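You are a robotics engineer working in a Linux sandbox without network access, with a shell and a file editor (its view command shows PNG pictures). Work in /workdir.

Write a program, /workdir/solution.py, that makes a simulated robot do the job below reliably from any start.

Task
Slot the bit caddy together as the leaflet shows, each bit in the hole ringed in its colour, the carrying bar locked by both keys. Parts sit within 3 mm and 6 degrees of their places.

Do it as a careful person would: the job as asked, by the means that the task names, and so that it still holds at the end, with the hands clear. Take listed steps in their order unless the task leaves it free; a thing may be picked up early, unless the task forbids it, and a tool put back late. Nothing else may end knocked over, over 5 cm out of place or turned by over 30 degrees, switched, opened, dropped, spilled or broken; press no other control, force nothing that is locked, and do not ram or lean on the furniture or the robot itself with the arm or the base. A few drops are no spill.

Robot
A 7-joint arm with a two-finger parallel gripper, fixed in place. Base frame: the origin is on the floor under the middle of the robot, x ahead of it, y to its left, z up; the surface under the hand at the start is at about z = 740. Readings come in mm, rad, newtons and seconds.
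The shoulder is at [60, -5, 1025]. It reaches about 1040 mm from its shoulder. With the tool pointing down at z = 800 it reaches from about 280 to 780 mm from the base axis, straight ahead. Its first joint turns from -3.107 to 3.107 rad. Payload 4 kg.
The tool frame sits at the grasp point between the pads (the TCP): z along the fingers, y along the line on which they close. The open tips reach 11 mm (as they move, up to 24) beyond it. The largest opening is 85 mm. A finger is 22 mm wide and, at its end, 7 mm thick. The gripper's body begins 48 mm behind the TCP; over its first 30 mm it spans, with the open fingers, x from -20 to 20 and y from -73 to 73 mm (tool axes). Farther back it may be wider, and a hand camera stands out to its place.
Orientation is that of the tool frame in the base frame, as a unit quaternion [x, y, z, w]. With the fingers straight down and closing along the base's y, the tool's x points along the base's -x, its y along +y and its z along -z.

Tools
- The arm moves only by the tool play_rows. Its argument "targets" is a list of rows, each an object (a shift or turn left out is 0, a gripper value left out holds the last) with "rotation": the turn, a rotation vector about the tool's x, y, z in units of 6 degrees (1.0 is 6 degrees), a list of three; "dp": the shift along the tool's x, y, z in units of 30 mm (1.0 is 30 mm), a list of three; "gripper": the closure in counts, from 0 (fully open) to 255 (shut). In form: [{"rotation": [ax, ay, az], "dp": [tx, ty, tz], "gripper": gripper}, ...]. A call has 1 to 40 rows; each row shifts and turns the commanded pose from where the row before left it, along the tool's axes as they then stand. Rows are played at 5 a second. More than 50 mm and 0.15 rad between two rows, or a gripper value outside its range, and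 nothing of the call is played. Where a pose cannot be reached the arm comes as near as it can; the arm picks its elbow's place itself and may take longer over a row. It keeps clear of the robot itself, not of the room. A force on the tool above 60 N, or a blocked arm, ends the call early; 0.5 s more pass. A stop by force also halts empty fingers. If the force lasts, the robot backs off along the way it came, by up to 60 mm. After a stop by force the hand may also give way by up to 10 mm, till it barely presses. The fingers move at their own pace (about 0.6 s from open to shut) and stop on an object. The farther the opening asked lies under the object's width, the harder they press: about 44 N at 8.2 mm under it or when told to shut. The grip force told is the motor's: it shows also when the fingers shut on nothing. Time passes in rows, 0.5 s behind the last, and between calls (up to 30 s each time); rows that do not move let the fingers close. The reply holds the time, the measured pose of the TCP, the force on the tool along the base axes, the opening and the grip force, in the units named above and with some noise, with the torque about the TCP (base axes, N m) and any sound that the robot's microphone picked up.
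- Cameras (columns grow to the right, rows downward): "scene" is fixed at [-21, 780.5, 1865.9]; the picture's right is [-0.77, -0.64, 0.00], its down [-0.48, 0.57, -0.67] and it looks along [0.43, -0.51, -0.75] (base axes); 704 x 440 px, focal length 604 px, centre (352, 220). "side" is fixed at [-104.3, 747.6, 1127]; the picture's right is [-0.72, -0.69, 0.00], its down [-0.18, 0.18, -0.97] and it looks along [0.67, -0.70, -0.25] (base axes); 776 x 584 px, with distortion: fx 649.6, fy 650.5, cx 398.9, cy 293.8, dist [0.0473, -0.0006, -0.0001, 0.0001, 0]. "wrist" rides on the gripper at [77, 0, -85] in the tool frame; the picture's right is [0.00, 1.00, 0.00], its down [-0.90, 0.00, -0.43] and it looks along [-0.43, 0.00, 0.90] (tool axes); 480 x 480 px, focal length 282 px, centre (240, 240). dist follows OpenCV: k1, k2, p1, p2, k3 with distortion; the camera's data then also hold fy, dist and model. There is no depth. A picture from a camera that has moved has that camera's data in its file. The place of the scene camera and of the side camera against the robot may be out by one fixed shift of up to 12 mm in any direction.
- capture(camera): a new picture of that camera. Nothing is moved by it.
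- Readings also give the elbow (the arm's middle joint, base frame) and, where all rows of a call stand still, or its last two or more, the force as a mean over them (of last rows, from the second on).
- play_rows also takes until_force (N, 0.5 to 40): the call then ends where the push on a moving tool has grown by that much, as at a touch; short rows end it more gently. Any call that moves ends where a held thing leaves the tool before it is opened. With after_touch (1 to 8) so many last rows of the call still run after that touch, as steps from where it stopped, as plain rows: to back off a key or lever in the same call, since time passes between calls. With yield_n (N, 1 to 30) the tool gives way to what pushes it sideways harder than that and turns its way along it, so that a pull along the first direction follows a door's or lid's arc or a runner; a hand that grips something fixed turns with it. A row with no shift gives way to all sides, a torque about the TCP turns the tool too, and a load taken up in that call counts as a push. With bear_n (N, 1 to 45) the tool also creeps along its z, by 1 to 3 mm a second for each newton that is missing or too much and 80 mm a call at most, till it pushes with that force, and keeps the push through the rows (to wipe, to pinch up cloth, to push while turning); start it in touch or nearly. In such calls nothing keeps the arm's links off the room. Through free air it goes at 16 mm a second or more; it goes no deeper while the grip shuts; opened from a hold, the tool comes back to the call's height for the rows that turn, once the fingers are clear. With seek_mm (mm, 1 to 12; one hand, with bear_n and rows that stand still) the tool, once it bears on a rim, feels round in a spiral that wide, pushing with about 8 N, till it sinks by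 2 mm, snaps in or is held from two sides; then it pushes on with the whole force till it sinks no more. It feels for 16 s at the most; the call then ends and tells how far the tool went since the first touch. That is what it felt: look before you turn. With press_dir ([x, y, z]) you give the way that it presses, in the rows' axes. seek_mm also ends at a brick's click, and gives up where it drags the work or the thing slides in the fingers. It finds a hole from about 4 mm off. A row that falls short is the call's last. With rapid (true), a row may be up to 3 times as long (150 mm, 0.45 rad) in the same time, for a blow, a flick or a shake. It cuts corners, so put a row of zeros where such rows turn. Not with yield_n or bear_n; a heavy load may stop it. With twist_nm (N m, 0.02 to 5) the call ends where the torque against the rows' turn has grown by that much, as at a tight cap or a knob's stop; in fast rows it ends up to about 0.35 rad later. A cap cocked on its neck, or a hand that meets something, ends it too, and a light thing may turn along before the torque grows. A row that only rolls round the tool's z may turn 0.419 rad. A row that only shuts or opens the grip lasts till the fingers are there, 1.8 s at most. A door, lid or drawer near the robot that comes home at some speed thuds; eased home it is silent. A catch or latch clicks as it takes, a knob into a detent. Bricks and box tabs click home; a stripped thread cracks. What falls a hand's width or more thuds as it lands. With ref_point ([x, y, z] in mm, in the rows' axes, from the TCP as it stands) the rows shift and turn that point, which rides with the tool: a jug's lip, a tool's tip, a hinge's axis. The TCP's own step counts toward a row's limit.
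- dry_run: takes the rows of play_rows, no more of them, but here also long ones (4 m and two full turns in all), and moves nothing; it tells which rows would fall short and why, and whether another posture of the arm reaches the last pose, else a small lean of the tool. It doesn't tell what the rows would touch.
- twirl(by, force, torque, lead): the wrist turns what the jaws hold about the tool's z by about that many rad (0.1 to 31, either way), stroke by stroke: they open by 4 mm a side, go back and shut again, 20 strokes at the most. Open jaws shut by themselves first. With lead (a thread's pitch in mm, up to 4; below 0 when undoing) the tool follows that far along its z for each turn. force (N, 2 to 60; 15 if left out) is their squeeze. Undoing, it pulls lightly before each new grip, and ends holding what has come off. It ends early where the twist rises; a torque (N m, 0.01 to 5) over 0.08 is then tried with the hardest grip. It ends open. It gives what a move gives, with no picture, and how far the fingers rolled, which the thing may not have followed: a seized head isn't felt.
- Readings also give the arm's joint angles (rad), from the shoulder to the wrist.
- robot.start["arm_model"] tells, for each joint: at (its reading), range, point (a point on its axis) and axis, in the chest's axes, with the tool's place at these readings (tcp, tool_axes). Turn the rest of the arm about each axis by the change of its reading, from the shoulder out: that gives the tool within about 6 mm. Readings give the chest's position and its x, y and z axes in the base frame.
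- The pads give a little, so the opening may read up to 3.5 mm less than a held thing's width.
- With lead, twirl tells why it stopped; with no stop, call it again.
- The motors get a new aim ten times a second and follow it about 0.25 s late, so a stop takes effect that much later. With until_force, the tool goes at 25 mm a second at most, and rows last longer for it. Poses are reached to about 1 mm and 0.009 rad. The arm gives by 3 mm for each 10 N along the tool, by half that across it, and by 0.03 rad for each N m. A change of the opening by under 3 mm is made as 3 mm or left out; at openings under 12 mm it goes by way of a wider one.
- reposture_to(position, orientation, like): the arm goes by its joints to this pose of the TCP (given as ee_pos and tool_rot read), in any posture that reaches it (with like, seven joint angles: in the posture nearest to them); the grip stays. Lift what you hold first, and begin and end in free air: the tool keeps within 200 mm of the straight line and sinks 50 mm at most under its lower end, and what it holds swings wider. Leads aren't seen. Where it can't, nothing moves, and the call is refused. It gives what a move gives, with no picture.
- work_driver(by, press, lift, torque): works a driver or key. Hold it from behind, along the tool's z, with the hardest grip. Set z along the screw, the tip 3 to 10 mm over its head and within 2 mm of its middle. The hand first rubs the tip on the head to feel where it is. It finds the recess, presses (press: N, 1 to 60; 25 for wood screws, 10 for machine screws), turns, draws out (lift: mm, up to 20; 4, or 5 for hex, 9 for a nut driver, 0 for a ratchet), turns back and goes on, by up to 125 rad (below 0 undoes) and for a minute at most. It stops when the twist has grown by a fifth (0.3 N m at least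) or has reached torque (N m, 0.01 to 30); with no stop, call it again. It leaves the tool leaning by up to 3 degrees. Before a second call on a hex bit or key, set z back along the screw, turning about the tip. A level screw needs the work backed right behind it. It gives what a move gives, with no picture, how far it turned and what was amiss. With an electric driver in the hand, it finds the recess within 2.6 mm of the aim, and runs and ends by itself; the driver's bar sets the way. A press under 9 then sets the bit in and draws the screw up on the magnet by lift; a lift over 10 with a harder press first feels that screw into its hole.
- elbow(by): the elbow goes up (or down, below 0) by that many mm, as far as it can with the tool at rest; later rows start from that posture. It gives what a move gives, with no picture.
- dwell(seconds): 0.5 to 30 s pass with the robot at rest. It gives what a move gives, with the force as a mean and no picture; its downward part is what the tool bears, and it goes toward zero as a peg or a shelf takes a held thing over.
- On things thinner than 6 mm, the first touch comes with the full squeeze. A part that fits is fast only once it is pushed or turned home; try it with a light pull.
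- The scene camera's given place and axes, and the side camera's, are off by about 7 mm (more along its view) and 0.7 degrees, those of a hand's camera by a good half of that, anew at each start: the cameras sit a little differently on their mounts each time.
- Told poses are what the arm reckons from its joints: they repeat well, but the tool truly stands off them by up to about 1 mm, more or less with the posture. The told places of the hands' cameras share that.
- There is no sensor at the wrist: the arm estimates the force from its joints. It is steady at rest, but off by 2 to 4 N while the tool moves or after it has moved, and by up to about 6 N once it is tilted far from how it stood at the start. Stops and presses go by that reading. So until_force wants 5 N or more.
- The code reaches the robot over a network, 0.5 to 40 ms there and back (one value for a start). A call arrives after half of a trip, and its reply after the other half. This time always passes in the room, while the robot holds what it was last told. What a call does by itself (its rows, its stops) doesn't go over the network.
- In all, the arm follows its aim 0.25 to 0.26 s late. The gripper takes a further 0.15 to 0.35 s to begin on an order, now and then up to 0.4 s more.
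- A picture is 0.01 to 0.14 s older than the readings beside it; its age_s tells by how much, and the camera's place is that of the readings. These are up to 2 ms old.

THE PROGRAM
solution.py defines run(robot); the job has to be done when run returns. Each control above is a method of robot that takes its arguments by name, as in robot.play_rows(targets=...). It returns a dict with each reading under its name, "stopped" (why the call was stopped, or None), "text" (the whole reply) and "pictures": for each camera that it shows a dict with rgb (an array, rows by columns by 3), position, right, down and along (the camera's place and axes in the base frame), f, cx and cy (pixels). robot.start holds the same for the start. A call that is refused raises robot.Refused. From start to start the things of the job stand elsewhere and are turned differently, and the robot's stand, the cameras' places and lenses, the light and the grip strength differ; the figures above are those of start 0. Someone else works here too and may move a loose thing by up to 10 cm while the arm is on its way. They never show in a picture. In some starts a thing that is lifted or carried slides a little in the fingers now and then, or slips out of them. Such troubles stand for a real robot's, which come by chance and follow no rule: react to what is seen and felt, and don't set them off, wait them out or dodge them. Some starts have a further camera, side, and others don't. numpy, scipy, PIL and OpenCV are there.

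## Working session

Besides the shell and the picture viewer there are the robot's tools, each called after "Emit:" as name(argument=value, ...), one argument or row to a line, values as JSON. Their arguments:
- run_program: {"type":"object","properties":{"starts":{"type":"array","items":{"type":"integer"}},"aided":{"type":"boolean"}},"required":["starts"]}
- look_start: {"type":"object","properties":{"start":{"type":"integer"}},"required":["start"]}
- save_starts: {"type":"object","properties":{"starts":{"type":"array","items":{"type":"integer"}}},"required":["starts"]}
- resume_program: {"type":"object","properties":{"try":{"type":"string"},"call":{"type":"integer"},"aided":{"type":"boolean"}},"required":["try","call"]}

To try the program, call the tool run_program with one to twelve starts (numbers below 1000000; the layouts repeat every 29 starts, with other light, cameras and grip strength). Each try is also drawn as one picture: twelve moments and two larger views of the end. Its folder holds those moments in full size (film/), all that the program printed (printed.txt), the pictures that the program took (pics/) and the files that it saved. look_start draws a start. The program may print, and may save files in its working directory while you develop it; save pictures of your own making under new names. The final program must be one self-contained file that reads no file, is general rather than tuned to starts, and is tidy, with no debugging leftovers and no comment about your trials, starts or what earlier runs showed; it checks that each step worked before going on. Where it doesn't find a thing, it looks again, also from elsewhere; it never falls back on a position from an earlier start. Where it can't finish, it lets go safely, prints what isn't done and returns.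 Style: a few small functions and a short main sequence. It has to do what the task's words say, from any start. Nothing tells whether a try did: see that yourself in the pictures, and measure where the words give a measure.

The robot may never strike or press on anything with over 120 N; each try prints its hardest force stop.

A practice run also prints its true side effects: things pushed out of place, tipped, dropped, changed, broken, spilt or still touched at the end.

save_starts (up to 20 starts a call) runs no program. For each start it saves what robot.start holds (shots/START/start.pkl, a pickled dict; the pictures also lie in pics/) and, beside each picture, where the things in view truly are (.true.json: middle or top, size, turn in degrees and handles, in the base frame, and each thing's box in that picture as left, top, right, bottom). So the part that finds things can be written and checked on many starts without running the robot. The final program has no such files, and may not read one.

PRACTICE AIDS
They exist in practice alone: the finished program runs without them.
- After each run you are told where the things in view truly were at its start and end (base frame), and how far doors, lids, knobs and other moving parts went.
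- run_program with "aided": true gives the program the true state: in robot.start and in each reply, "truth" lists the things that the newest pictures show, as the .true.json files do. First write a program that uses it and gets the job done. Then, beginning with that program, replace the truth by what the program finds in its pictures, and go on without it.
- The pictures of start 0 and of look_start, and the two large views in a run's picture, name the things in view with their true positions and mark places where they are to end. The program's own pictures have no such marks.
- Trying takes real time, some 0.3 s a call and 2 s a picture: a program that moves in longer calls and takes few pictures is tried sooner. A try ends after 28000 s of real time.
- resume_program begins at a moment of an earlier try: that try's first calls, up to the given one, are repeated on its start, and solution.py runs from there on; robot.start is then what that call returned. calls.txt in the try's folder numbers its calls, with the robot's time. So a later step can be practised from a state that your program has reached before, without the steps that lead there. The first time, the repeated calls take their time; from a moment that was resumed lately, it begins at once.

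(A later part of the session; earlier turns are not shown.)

```bash
cd /workdir && ls -la . src dev runs && cat build.sh && cat src/00_geometry.py src/10_kit.py
```

```text
.:
total 92
drwxr-xr-x  9 agent agent  4096 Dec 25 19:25 .
drwxr-xr-x 22 root  root   4096 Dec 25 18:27 ..
drwxr-xr-x  2 agent agent  4096 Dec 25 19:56 __pycache__
-rwxr-xr-x  1 agent agent   224 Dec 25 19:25 build.sh
drwxr-xr-x  2 agent agent  4096 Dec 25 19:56 dev
drwxr-xr-x  2 agent agent  4096 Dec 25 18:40 pics
drwxr-xr-x 21 agent agent  4096 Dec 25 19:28 runs
drwxr-xr-x 31 agent agent  4096 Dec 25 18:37 shots
-rw-r--r--  1 agent agent 38920 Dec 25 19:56 solution.py
drwxr-xr-x  2 agent agent  4096 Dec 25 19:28 src
drwxr-xr-x  3 agent agent  4096 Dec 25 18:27 start0
-rw-r--r--  1 agent agent   765 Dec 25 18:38 tab.py

dev:
total 120
drwxr-xr-x 2 agent agent  4096 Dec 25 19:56 .
drwxr-xr-x 9 agent agent  4096 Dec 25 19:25 ..
-rw-r--r-- 1 agent agent  3188 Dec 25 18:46 ba0.py
-rw-r--r-- 1 agent agent  2539 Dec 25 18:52 base.py
-rw-r--r-- 1 agent agent 11834 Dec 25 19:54 bittruth.pk
-rw-r--r-- 1 agent agent 33432 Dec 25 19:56 core.py
-rw-r--r-- 1 agent agent  2212 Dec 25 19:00 findkit.py
-rw-r--r-- 1 agent agent   192 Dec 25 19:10 he0.npy
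-rw-r--r-- 1 agent agent  1790 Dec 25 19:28 hooks.py
-rwxr-xr-x 1 agent agent   319 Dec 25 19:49 lg.sh
-rw-r--r-- 1 agent agent  3091 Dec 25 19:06 motion.py
-rw-r--r-- 1 agent agent  2894 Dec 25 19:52 off.py
-rw-r--r-- 1 agent agent  1510 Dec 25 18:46 ortho.py
-rw-r--r-- 1 agent agent  1968 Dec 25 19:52 shapefit.py
-rw-r--r-- 1 agent agent   850 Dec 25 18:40 sheet.py
-rw-r--r-- 1 agent agent   683 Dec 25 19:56 surv.py
-rw-r--r-- 1 agent agent  3698 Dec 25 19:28 t1.py
-rw-r--r-- 1 agent agent   800 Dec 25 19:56 test_bits.py
-rw-r--r-- 1 agent agent   690 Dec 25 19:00 truth.py
-rw-r--r-- 1 agent agent  4094 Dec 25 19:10 vis0.py

runs:
total 84
drwxr-xr-x 21 agent agent 4096 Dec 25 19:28 .
drwxr-xr-x  9 agent agent 4096 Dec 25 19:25 ..
drwxr-xr-x  3 agent agent 4096 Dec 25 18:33 002_start1
drwxr-xr-x  4 agent agent 4096 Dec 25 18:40 004_start0
drwxr-xr-x  4 agent agent 4096 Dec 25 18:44 005_start0
drwxr-xr-x  4 agent agent 4096 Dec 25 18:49 006_start0
drwxr-xr-x  4 agent agent 4096 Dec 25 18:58 007_start0
drwxr-xr-x  4 agent agent 4096 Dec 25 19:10 008_start1
drwxr-xr-x  4 agent agent 4096 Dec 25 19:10 008_start10
drwxr-xr-x  4 agent agent 4096 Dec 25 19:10 008_start12
drwxr-xr-x  4 agent agent 4096 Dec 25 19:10 008_start13
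drwxr-xr-x  4 agent agent 4096 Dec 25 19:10 008_start15
drwxr-xr-x  4 agent agent 4096 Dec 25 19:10 008_start17
drwxr-xr-x  4 agent agent 4096 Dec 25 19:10 008_start19
drwxr-xr-x  4 agent agent 4096 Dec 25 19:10 008_start2
drwxr-xr-x  4 agent agent 4096 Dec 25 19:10 008_start21
drwxr-xr-x  4 agent agent 4096 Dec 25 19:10 008_start23
drwxr-xr-x  4 agent agent 4096 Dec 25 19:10 008_start3
drwxr-xr-x  4 agent agent 4096 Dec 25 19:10 008_start7
drwxr-xr-x  4 agent agent 4096 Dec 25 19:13 009_start0
drwxr-xr-x  4 agent agent 4096 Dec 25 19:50 010_start0

src:
total 56
drwxr-xr-x 2 agent agent  4096 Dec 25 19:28 .
drwxr-xr-x 9 agent agent  4096 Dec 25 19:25 ..
-rw-r--r-- 1 agent agent  4760 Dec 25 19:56 00_geometry.py
-rw-r--r-- 1 agent agent  6308 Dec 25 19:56 10_kit.py
-rw-r--r-- 1 agent agent 13189 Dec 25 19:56 20_view.py
-rw-r--r-- 1 agent agent  4852 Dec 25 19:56 30_arm.py
-rw-r--r-- 1 agent agent  4323 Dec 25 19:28 40_job.py
#!/bin/bash
cd /workdir
if [ "$1" = final ]; then cat src/*.py > solution.py; else cat src/*.py dev/hooks.py ${1:+dev/$1.py} > solution.py; fi
cat src/*.py > dev/core.py
python -m py_compile solution.py && wc -l solution.py
"""Slots the bit caddy together as the leaflet shows.

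Poses are 4x4 matrices in the base plate's frame (mm): origin in the middle of its top,
u (x) across it towards the leaflet, v (y) along it towards the green and white rings, z up.
"""
from functools import cached_property, lru_cache
from itertools import product

import cv2
import numpy as np
from numpy.linalg import inv, norm
from scipy.ndimage import map_coordinates
from scipy.spatial import ConvexHull
from scipy.spatial.transform import Rotation


class Trouble(Exception):
    """A step did not work."""


# ---------------------------------------------------------------- geometry

UP = np.array([0., 0., 1.])


def pose(shift=(0, 0, 0), turn=(0, 0, 0)):
    """A pose from a shift and a rotation vector in degrees."""
    T = np.eye(4)
    T[:3, :3] = cv2.Rodrigues(np.radians(np.array(turn, float)))[0]
    T[:3, 3] = shift
    return T


def poses(shifts, turns):
    T = np.tile(np.eye(4), (len(turns), 1, 1))
    T[:, :3, :3], T[:, :3, 3] = Rotation.from_rotvec(turns, degrees=True).as_matrix(), shifts
    return T


def at(u=0, v=0, z=0, yaw=0):
    return pose((u, v, z), (0, 0, yaw))


def moved(T, shift):
    return pose(shift) @ T


def apply(T, points):
    """Points carried by a pose, or by each of a stack of poses."""
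    return points @ np.swapaxes(T[..., :3, :3], -1, -2) + (T[:3, 3] if T.ndim == 2 else T[:, None, :3, 3])


def turn_of(T):
    return Rotation.from_matrix(T[:3, :3]).as_rotvec(degrees=True)


def unit(a):
    return a / np.maximum(norm(a, axis=-1, keepdims=True), 1e-9)


def swing(a, b):
    """The shortest turn that takes direction a to direction b."""
    return unit(np.cross(a, b)) * np.degrees(np.arccos(np.clip(b @ a, -1, 1)))[..., None]


def hand_at(place, heading=0, lean=0):
    """The hand with its camera towards the heading, leaning so that the camera is uppermost."""
    return at(*place, heading) @ pose(turn=(0, -lean, 0)) @ np.diag([1., -1., -1., 1.])


def box(x, y, z):
    return np.array(list(product(x, y, z)), float)


def ring(radius, z=0, centre=(0, 0), n=12):
    a = np.arange(n) * 2 * np.pi / n
    return np.c_[centre[0] + radius * np.cos(a), centre[1] + radius * np.sin(a), z + 0 * a]


def rectangle(half_x, half_y, z=0, centre=(0, 0)):
    return box((-half_x, half_x), (-half_y, half_y), (z,))[[0, 1, 3, 2]] + (*centre, 0)


def rod(radius, z0, z1):
    return np.vstack([ring(radius, z0), ring(radius, z1)])


def loop(corners):
    """The sides of a polygon, as pairs of points."""
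    return list(zip(corners, np.roll(corners, -1, axis=0)))


def along(lines, step):
    """Points spread over some lines, and the line's direction at each."""
    points, ways = [np.zeros((0, 3))], [np.zeros((0, 3))]
    for a, b in lines:
        n = max(1, round(norm(b - a) / step))
        points.append(a + np.outer((np.arange(n) + .5) / n, b - a))
        ways.append(np.tile(unit(b - a), (n, 1)))
    return np.vstack(points), np.vstack(ways)


class Shape:
    """Convex solids, which hide and collide, and the edges that show in a picture."""

    def __init__(self, solids, lines=(), step=4):
        self.corners = np.vstack(solids)
        self.planes, struts = [], []
        for solid in solids:
            hull = ConvexHull(solid)
            self.planes.append(np.unique(hull.equations.round(4), axis=0))
            struts += {tuple(sorted(map(tuple, side))) for face in solid[hull.simplices] for side in loop(face)}
        points = np.vstack([self.corners, along(np.array(struts), 7)[0]])
        self.skin = points[np.unique((points / 5).round(), axis=0, return_index=True)[1]]
        self.lines = along(lines, step)

    def edges(self, eye):
        return self.lines

    def distance(self, points):
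        return np.min([(points @ p[:, :3].T + p[:, 3]).max(-1) for p in self.planes], axis=0)

    def hides(self, points, eye, margin):
        hidden = np.zeros(len(points), bool)
        lens = 1 - 30 / norm(eye - points, axis=1)
        for p in self.planes:
            outside = points @ p[:, :3].T + p[:, 3] - margin
            rate = (eye - points) @ p[:, :3].T + 1e-9
            enter = np.where(rate < 0, -outside / rate, 0).max(1)
            leave = np.where(rate > 0, -outside / rate, 1).min(1)
            hidden |= np.maximum(enter, 0) < np.minimum(leave, lens)
        return hidden


class Thing:
    def __init__(self, name, shape, place=np.eye(4), goal=None):
        self.name, self.shape, self.pose, self.goal = name, shape, place, goal

    def distance(self, points):
        return self.shape.distance(apply(inv(self.pose), points))

    def hides(self, points, eye, margin):
        back = inv(self.pose)
        return self.shape.hides(apply(back, points), apply(back, eye), margin)


# ---------------------------------------------------------------- the kit and the hand

MAT, TABLE = -24, -36
SHANK, CONE, HEAD, BIT_LENGTH = 4, 66, 73, 87     # a bit's shank radius, and heights over its foot
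# In the leaflet's order: head radius, ring on the plate, hole in the block, paint.
BITS = {
    'black': (17.5, (28, -84), (65, -341), (.25, .27, .31)),
    'purple': (15, (28, -28), (-5, -279), (.53, .36, .82)),
    'blue': (13, (28, 28), (65, -217), (.27, .44, .86)),
    'green': (11, (28, 84), (-5, -403), (.23, .53, .35)),
    'red': (10, (-28, -84), (-5, -217), (.72, .31, .33)),
    'orange': (9, (-28, -28), (65, -403), (.97, .55, .33)),
    'yellow': (7.5, (-28, 28), (-5, -341), (.92, .80, .33)),
    'white': (6, (-28, 84), (65, -279), (.88, .93, 1.02)),
}
RING_RADIUS = 16.8
# Like the paints, against the colour of the plate.
BACKDROPS = {'mat': (.41, .51, .49), 'shaded mat': (.22, .27, .26), 'bench': (.79, .68, .54),
             'block': (.88, .72, .48), 'key': (.62, .46, .39), 'plate': (1, 1, 1)}


def notch(x, z, bottom):
    """A notch's outline at x, in an edge at height z that is walked with the board on the left."""
    side = 1 if bottom > z else -1
    lip = z + 1.5 * side
    return [(x - 6.25 * side, z), (x - 4.75 * side, lip), (x - 4.75 * side, bottom),
            (x + 4.75 * side, bottom), (x + 4.75 * side, lip), (x + 6.25 * side, z)]


def board(half, solids, holes=(), step=3):
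    """A 9 mm board from the right half of its outline (x, z), walked from the bottom up."""
    half = [p for p in half if p[0] > 0]
    outline = half + [(-x, z) for x, z in reversed(half)]
    lines = []
    for corners in (outline, *holes):
        front, back = (np.array([(x, y, z) for x, z in corners], float) for y in (-4.5, 4.5))
        lines += loop(front) + loop(back) + [(a, b) for a, b in zip(front, back)]
    return Shape([np.array([(s * x, y, z) for x, z in solid for s in (-1, 1) for y in (-4.5, 4.5)])
                  for solid in solids], lines, step)


TENON = [(30, 0), (30, 20)]
NECK = [(39, 60), (25, 134), (14, 148)]
GABLE = board(TENON + [(75, 20), (75, 60)] + notch(56, 60, 40) + NECK, [TENON, [(75, 20), (75, 60)], NECK],
              [[(-10.4, 110.5), (10.4, 110.5), (10.4, 129.5), (-10.4, 129.5)]])
TENONED_RAIL = board(TENON + [(106.5, 20), (106.5, 60)] + notch(56, 60, 40) + notch(0, 60, 40),
                     [TENON, [(106.5, 20), (106.5, 60)]])
SIDE_RAIL = board(notch(112, 0, 20) + [(135, 0), (135, 40)] + notch(56, 40, 20) + notch(0, 40, 20),
                  [[(135, 0), (135, 40)]])
DIVIDER = board(notch(0, 0, 20) + notch(56, 0, 20) + [(75, 0), (75, 40)], [[(75, 0), (75, 40)]])
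KEY_STEM, KEY_HEAD = [(4, 0), (4, 28.5)], [(13, 28.5), (13, 40.5), (10, 43.5)]
KEY = board(KEY_STEM + KEY_HEAD, [KEY_STEM, KEY_HEAD], step=2)
BAR = Shape([box((-145, 145), (-10, 10), (0, 18))],
            loop(rectangle(145, 10, 18)) + loop(rectangle(145, 10, 0))
            + [side for x in (-122, 122) for side in loop(rectangle(5, 4.35, 18, (x, 0)))])
PLATE = Shape([box((-75, 75), (-135, 135), (MAT, 0))],
              [side for name, bit in BITS.items() if name != 'white'
               for side in loop(ring(RING_RADIUS, 0, bit[1], 32))]
              + loop(rectangle(75, 135)) + loop(rectangle(4.75, 30.25))
              + [side for v in (-112, 112) for side in loop(rectangle(30.25, 4.75, 0, (0, v)))], 6)
BLOCK = Shape([box((-25, 85), (-430, -190), (MAT, 0))],
              loop(rectangle(55, 120, 0, (30, -310)))
              + [side for bit in BITS.values() for side in loop(ring(4.6, 0, bit[2], 16))], 6)
BENCH = Shape([box((-185, 330), (-800, 500), (-80, TABLE)),
               box((-160, 158), (-460, 460), (-80, MAT)),
               box((330, 400), (-800, 500), (-80, 800)),
               np.array([(u, v, z) for u, z in ((165, TABLE), (270, 255), (330, 255), (330, TABLE))
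                         for v in (-212, 212)], float),
               box((-91, 91), (-148, 148), (MAT, -12)),
               box((-122, -88), (-339, -231), (MAT, -8))])


class BitShape(Shape):
    """A boring bit along z, its foot at the origin: shank, cone and head."""

    def __init__(self, radius):
        self.radius, neck = radius, .45 * radius + 2.5
        self.pieces = [(SHANK, 0, SHANK, CONE), (SHANK + .5, CONE, neck, HEAD), (radius, HEAD, radius, BIT_LENGTH)]
        super().__init__([np.vstack([ring(r0, z0), ring(r1, z1)]) for r0, z0, r1, z1 in self.pieces])

    def edges(self, eye):
        lines = loop(ring(SHANK, 0, n=16)) + loop(ring(self.radius, HEAD, n=32))
        lines += loop(ring(self.radius, BIT_LENGTH, n=32))
        for r0, z0, r1, z1 in self.pieces:
            spread = np.arccos(min(r0 / (norm(eye[:2]) + 1e-9), 1))
            for a in np.arctan2(eye[1], eye[0]) + np.array([-spread, spread]):
                lines.append([np.array([r * np.cos(a), r * np.sin(a), z]) for r, z in ((r0, z0), (r1, z1))])
        return along(lines, 2.5)


@lru_cache(None)
def hand_shape(opening):
    """The gripper with its linkage at this opening, its cameras and the wrist, in the tool's frame."""
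    def link(half_x, *joints, pad=6):
        return np.array([(x, y + dy, z + dz) for x in (-half_x, half_x) for y, z in joints
                         for dy, dz, _ in ring(pad, n=6)])
    face = opening / 2
    angle = np.arccos((face - 5.7) / 57.5)
    inner = np.array([face + 7.5, -77.5 + 57.5 * np.sin(angle)])
    outer, tip = inner + (18, -6.5), inner[1] + 44.5
    knuckle = (30.6, -83.5) + 31.7 * np.array([np.cos(angle - .99), np.sin(angle - .99)])
    finger = [np.vstack([box((-11, 11), (face, face + 7), (tip,)),
                         box((-11, 11), (face, face + 12), (tip - 8, tip - 38))]),
              link(13.5, inner, outer), link(13.5, outer, knuckle + (6, -10)),
              link(13.5, knuckle, (30.6, -83.5)), link(19.5, inner, (13.2, -77.5))]
    palm = np.vstack([box((-18, 18), (-20, 20), (-64,)), box((-28, 28), (-43, 43), (-88, -104))])
    return Shape(finger + [f * (1, -1, 1) for f in finger]
                 + [palm, rod(40, -260, -102), rod(50, -350, -260), box((64, 102), (-14, 14), (-118, -86)),
                    box((-62, -35), (-16, 16), (-122, -84)), box((30, 70), (-47, 47), (-168, -142))])


def reach_of_tips(opening):
    return hand_shape(opening).corners[:, 2].max()
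```

```bash
cd /workdir && cat src/20_view.py
```

```text
# ---------------------------------------------------------------- pictures

EDGE = .03      # the change of tone in one pixel that makes half an edge
MIX = np.array([[1.5, 0, .3], [-1.5, -1, .3], [0, 1, .3]])


def tones_of(rgb):
    """Red against green, blue against green, and brightness, as logarithms."""
    return np.log(rgb) @ MIX


class View:
    """A picture of the wrist camera, with the pose and opening of the hand that took it."""

    def __init__(self, picture, hand, opening):
        self.rgb = picture['rgb'].astype('f4')
        self.tones, self.maps = tones_of(self.rgb + 10).astype('f4'), {}
        self.focal, self.middle = picture['f'], np.array([picture['cx'], picture['cy']]) - .5
        left, _, right = np.linalg.svd(np.array([picture[k] for k in ('right', 'down', 'along')]).T)
        self.told = pose(picture['position'])
        self.told[:3, :3] = left @ right
        self.camera = self.told
        self.hand = Thing('hand', hand_shape(round(opening)), hand)

    @property
    def eye(self):
        return self.camera[:3, 3]

    def pixels(self, points):
        q = (points - self.eye) @ self.camera[:3, :3]
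        return q[..., :2] / np.maximum(q[..., 2:], 1) * self.focal + self.middle

    def colours(self, pixels):
        return np.stack([map_coordinates(self.tones[..., c], [pixels[..., 1], pixels[..., 0]], order=1, mode='nearest')
                         for c in range(3)], -1)

    def shows(self, points, others=()):
        seen = (abs(self.pixels(points) - self.middle) < self.middle - 8).all(-1)
        for other in (self.hand, *others):
            seen &= ~other.hides(points, self.eye, 1 if other is self.hand else -.3)
        return seen

    def visible(self, thing, others=()):
        """The visible edge points of a thing and the edges' directions, in its own frame."""
        eye = apply(inv(thing.pose), self.eye)
        points, ways = thing.shape.edges(eye)
        seen = ~thing.shape.hides(points, eye, -.3)
        seen &= self.shows(apply(thing.pose, points), [other for other in others if other is not thing])
        return points[seen], ways[seen]

    def outline(self, thing, others=()):
        """The visible edge points of a thing, in its own frame, and their normals in the picture."""
        points, ways = self.visible(thing, others)
        step = self.pixels(apply(thing.pose, points + .1 * ways)) - self.pixels(apply(thing.pose, points))
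        return points, unit(step[:, ::-1] * (1, -1))

    @cached_property
    def clear(self):
        """Where the hand is not in the picture."""
        cells = np.moveaxis(np.mgrid[2:480:4, 2:480:4][::-1], 0, -1).reshape(-1, 2)
        far = apply(self.camera, 300 * np.c_[(cells - self.middle) / self.focal, np.ones(len(cells))])
        return np.kron(self.shows(far).reshape(120, 120), np.ones((4, 4), 'f4'))

    def sample(self, image, pixels, *layer):
        x, y = np.moveaxis(pixels.round().astype(int).clip(0, 479), -1, 0)
        return image[(*layer, y, x)]

    @cached_property
    def ridges(self):
        """For eight directions, thin lines from 0 to 1 where the colour changes that way."""
        tones = cv2.GaussianBlur(self.tones, (0, 0), .8)
        dx, dy = (cv2.Sobel(tones, -1, *d, scale=1 / 8) for d in ((1, 0), (0, 1)))
        layers = []
        for a in np.arange(8) * np.pi / 8:
            across = norm(dx * np.cos(a) + dy * np.sin(a), axis=-1)
            strength = (across - 1.2 * norm(dy * np.cos(a) - dx * np.sin(a), axis=-1)).clip(0)
            step = np.rint([np.sin(a), np.cos(a)]).astype(int)
            peak = (across >= np.roll(across, step, (0, 1))) & (across >= np.roll(across, -step, (0, 1)))
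            layers.append((peak * strength ** 2 / (strength ** 2 + EDGE ** 2)).astype('f4'))
        return layers

    def edginess(self, points, ways, blur):
        """How much edge the picture has, within blur pixels, at these points and in these directions."""
        if blur not in self.maps:
            self.maps[blur] = np.array([cv2.GaussianBlur(cv2.dilate(layer, np.ones((int(2 * blur) | 1,) * 2)),
                                                         (0, 0), .7 * blur) for layer in self.ridges]) * self.clear
        pixels = self.pixels(points)
        step = self.pixels(points + ways) - pixels
        return self.sample(self.maps[blur], pixels, np.rint(np.arctan2(-step[..., 0], step[..., 1]) * 8 / np.pi)
                           .astype(int) % 8)

    def match(self, pixels, normals, reach):
        """The best edge within reach along each normal, and whether there is one."""
        offsets = np.arange(-reach - .75, reach + .76, .25)
        profile = self.colours(pixels[:, None] + offsets[:, None] * normals[:, None])
        slope, offsets = norm(profile[:, 4:] - profile[:, :-4], axis=-1), offsets[2:-2]
        peak = np.pad((slope[:, 1:-1] >= slope[:, 2:]) & (slope[:, 1:-1] >= slope[:, :-2]), ((0, 0), (1, 1)))
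        merit = peak * slope ** 2 / (slope ** 2 + 4 * EDGE ** 2) * np.exp(-.5 * (offsets / reach) ** 2)
        best = merit.argmax(1)
        top = slope[np.arange(len(best)), best]
        weight = (slope - .7 * top[:, None]).clip(0, .3 * top[:, None]) * (abs(offsets - offsets[best, None]) < 1.1)
        offset = weight @ offsets / (weight.sum(1) + 1e-9)
        return pixels + offset[:, None] * normals, (merit.max(1, initial=0) > 0) & (top > .8 * EDGE)


def adjust(views, thing, others, put, spread, reaches, guess=0):
    """Fits a thing's edges to the pictures; put(x) sets the poses from the unknowns x, which
    have this spread around zero. Returns the share of the edge points that lie on an edge."""
    spread = np.array(spread, float)
    x = np.zeros(len(spread)) + guess
    for reach in reaches:
        put(x * spread)
        marks = []
        for view in views:
            points, normals = view.outline(thing, others)
            marks.append((view, points, normals, *view.match(view.pixels(apply(thing.pose, points)), normals, reach)))
        strong = np.concatenate([mark[-1] for mark in marks])

        def misses(x):
            put(x * spread)
            return np.concatenate([((view.pixels(apply(thing.pose, points)) - found) * normals).sum(1)
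                                   for view, points, normals, found, _ in marks])

        miss = misses(x)
        slopes = np.array([(misses(x + 1e-3 * e) - miss) / 1e-3 for e in np.eye(len(x))]).T
        step = np.zeros(len(x))
        for scale in np.geomspace(reach, .2 * reach, 6):
            weight = strong / (1 + ((miss + slopes @ step) / scale) ** 2) / (.5 * reach) ** 2
            step = np.linalg.solve((slopes.T * weight) @ slopes + np.eye(len(x)), -(slopes.T * weight) @ miss - x)
        x = x + step
    return np.sum(strong & (abs(misses(x)) < .8)) / max(len(strong), 20)


def likeness(views, thing, others, places, blur):
    """For each of some poses near a thing's own, the share of its edges that the pictures show."""
    total, count = np.zeros(len(places)), 0
    for view in views:
        points, ways = view.visible(thing, others)
        thin = slice(None, None, 1 + len(points) // 150)
        a, b = apply(places, points[thin]), apply(places, (points + ways)[thin])
        total += view.edginess(a, b - a, blur).sum(1)
        count += a.shape[1]
    return total / max(count, 20)


def fit(views, thing, others, spread, pivot=(0, 0, 0)):
    """Refines a thing's pose; spread holds the shifts (mm) and turns (degrees, about the pivot) to
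    expect in its frame. Returns the share of its edges that the pictures show."""
    start, spread = thing.pose @ pose(pivot), np.array(spread, float)
    back, random = pose(-np.array(pivot)), np.random.default_rng(0)
    crowd = random.normal(size=(500, 6))
    for blur in (2.5, 2.5, 1.2, 1.2, 1.2):
        places = start @ poses(*np.hsplit(crowd * spread, 2)) @ back
        merit = likeness(views, thing, others, places, blur) - .003 * (crowd ** 2 @ (spread > 0))
        elite = crowd[np.argsort(-merit)[:15]]
        crowd = np.vstack([elite, elite[random.integers(15, size=400)]
                           + .6 * (elite.std(0) + .03) * random.normal(size=(400, 6))])

    def put(x):
        thing.pose = start @ pose(x[:3], x[3:]) @ back
    return adjust(views, thing, others, put, spread, (2, 1.5, 1.5), elite[0])


def paint_share(view, white, name):
    """For each pixel, how surely it shows the paint of this bit."""
    tones = cv2.GaussianBlur(view.tones, (0, 0), .8) - white
    paints = {key: bit[3] for key, bit in BITS.items()} | BACKDROPS
    odds = {}
    for key, paint in paints.items():
        tone = tones_of(np.array(paint))
        width = np.r_[[.1 + .22 * norm(tone[:2])] * 2, .4]
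        odds[key] = np.exp(-.5 * (((tones - tone) / width) ** 2).sum(-1))
    return (odds[name] / (sum(odds.values()) + .02) * view.clear).astype('f4')


def spot_heads(views, white, bit, others, points):
    """The likeliest of some points for a bit's head, by its paint, best first."""
    total, count = np.zeros(len(points)), np.zeros(len(points))
    for view in views:
        size = bit.shape.radius * view.focal / (view.eye[2] - 10)
        share = paint_share(view, white, bit.name)
        blob = cv2.GaussianBlur(share, (0, 0), .5 * size) - cv2.GaussianBlur(share, (0, 0), 2 * size)
        pixels = view.pixels(points)
        total += view.sample(blob * view.clear, pixels)
        count += view.sample(view.clear, pixels)
    score = total / (count + 1.5)
    points, score = points[score > .04], score[score > .04]
    free = np.min([other.distance(points) for other in others], axis=0) > 4
    points, score, heads = points[free], score[free], []
    while len(points) and len(heads) < 3:
        heads.append((points[score.argmax()], score.max()))
        far = norm(points - heads[-1][0], axis=1) > 40
        points, score = points[far], score[far]
    return heads


def shank_ways(views, head, others):
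    """Directions from a bit's foot to its head that show a shank and rest it on something, best first."""
    n = np.arange(6000) + .5
    up, round_ = 1 - 1.5 * n / len(n), n * np.pi * (3 - 5 ** .5)
    ways = np.c_[np.sqrt(1 - up ** 2) * np.cos(round_), np.sqrt(1 - up ** 2) * np.sin(round_), up]
    spine = head - np.arange(16, 77, 4)[:, None] * ways[:, None]
    gap = np.min([other.distance(spine) for other in others], axis=0).min(1) - SHANK
    ways, spine = ways[abs(gap) < 5], spine[abs(gap) < 5]
    total = np.zeros(len(ways))
    for view in views:
        side = SHANK * unit(np.cross(ways[:, None], view.eye - spine))
        total += np.sqrt(np.prod([view.edginess(spine + s, ways[:, None], 2.5) for s in (side, -side)], 0)).mean(1)
    best = []
    for way in ways[np.argsort(-total)]:
        if len(best) < 3 and all(way @ other < .97 for other in best):
            best.append(way)
    return best


def spot_bit(views, white, bit, others, points):
    """Looks for a bit with its head at one of the points; sets its pose and returns how well it fits."""
    others = [other for other in others if other is not bit]
    middle, found = (HEAD + BIT_LENGTH) / 2 * UP, [(0, bit.pose)]
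    for head, paint in spot_heads(views, white, bit, others, points):
        for way in [UP] * bool(head[2] > 30) + shank_ways(views, head, others):
            bit.pose = pose(head, swing(UP, way)) @ pose(-middle)
            support = fit(views, bit, others, (2, 2, 2, 2.5, 2.5, 0), middle)
            found.append((support * min(1, 4 * paint), bit.pose))
    support, bit.pose = max(found, key=lambda f: f[0])
    return support


def spot_plate(picture, height):
    """The likeness of the best match to the plate's rings in any camera's picture, and its base pose."""
    cell = 4.
    x, y = np.meshgrid(np.arange(-200, 1000, cell), np.arange(-900, 900, cell))
    axes = np.array([picture[k] for k in ('right', 'down', 'along')]).T
    q = (np.dstack([x, y, 0 * x + height]) - picture['position']) @ axes
    pixels = (q[..., :2] / np.maximum(q[..., 2:], 1) * picture['f'] + (picture['cx'], picture['cy'])).astype('f4')
    top = cv2.remap(picture['rgb'], pixels[..., 0], pixels[..., 1], cv2.INTER_LINEAR).astype('f4')
    top = np.log(cv2.GaussianBlur(top, (0, 0), .8) + 8)
    a, b = np.meshgrid(*[np.arange(-30, 31) * cell] * 2)
    best = (-1, None)
    for yaw in range(0, 360, 5):
        patch = apply(at(yaw=-yaw), np.dstack([a, b, 0 * a]))[..., :2]
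        inside = (abs(patch) < (62, 104)).all(-1).astype('f4')
        pattern = np.zeros(a.shape + (3,), 'f4')
        for _, centre, _, paint in BITS.values():
            pattern[norm(patch - centre, axis=-1) < RING_RADIUS] = np.log(paint)
        pattern = (pattern - pattern[inside > 0].mean(0)) * inside[..., None]
        overlap = sum(cv2.filter2D(top[..., c], -1, pattern[..., c]) for c in range(3)) / norm(pattern)
        scatter = (cv2.filter2D((top ** 2).sum(-1), -1, inside)
                   - (cv2.filter2D(top, -1, inside) ** 2).sum(-1) / inside.sum())
        score = overlap / np.sqrt(scatter.clip(0) + 20)
        i = np.unravel_index(score.argmax(), score.shape)
        if score[i] > best[0]:
            best = (score[i], at(x[i], y[i], height, yaw))
    return best
```

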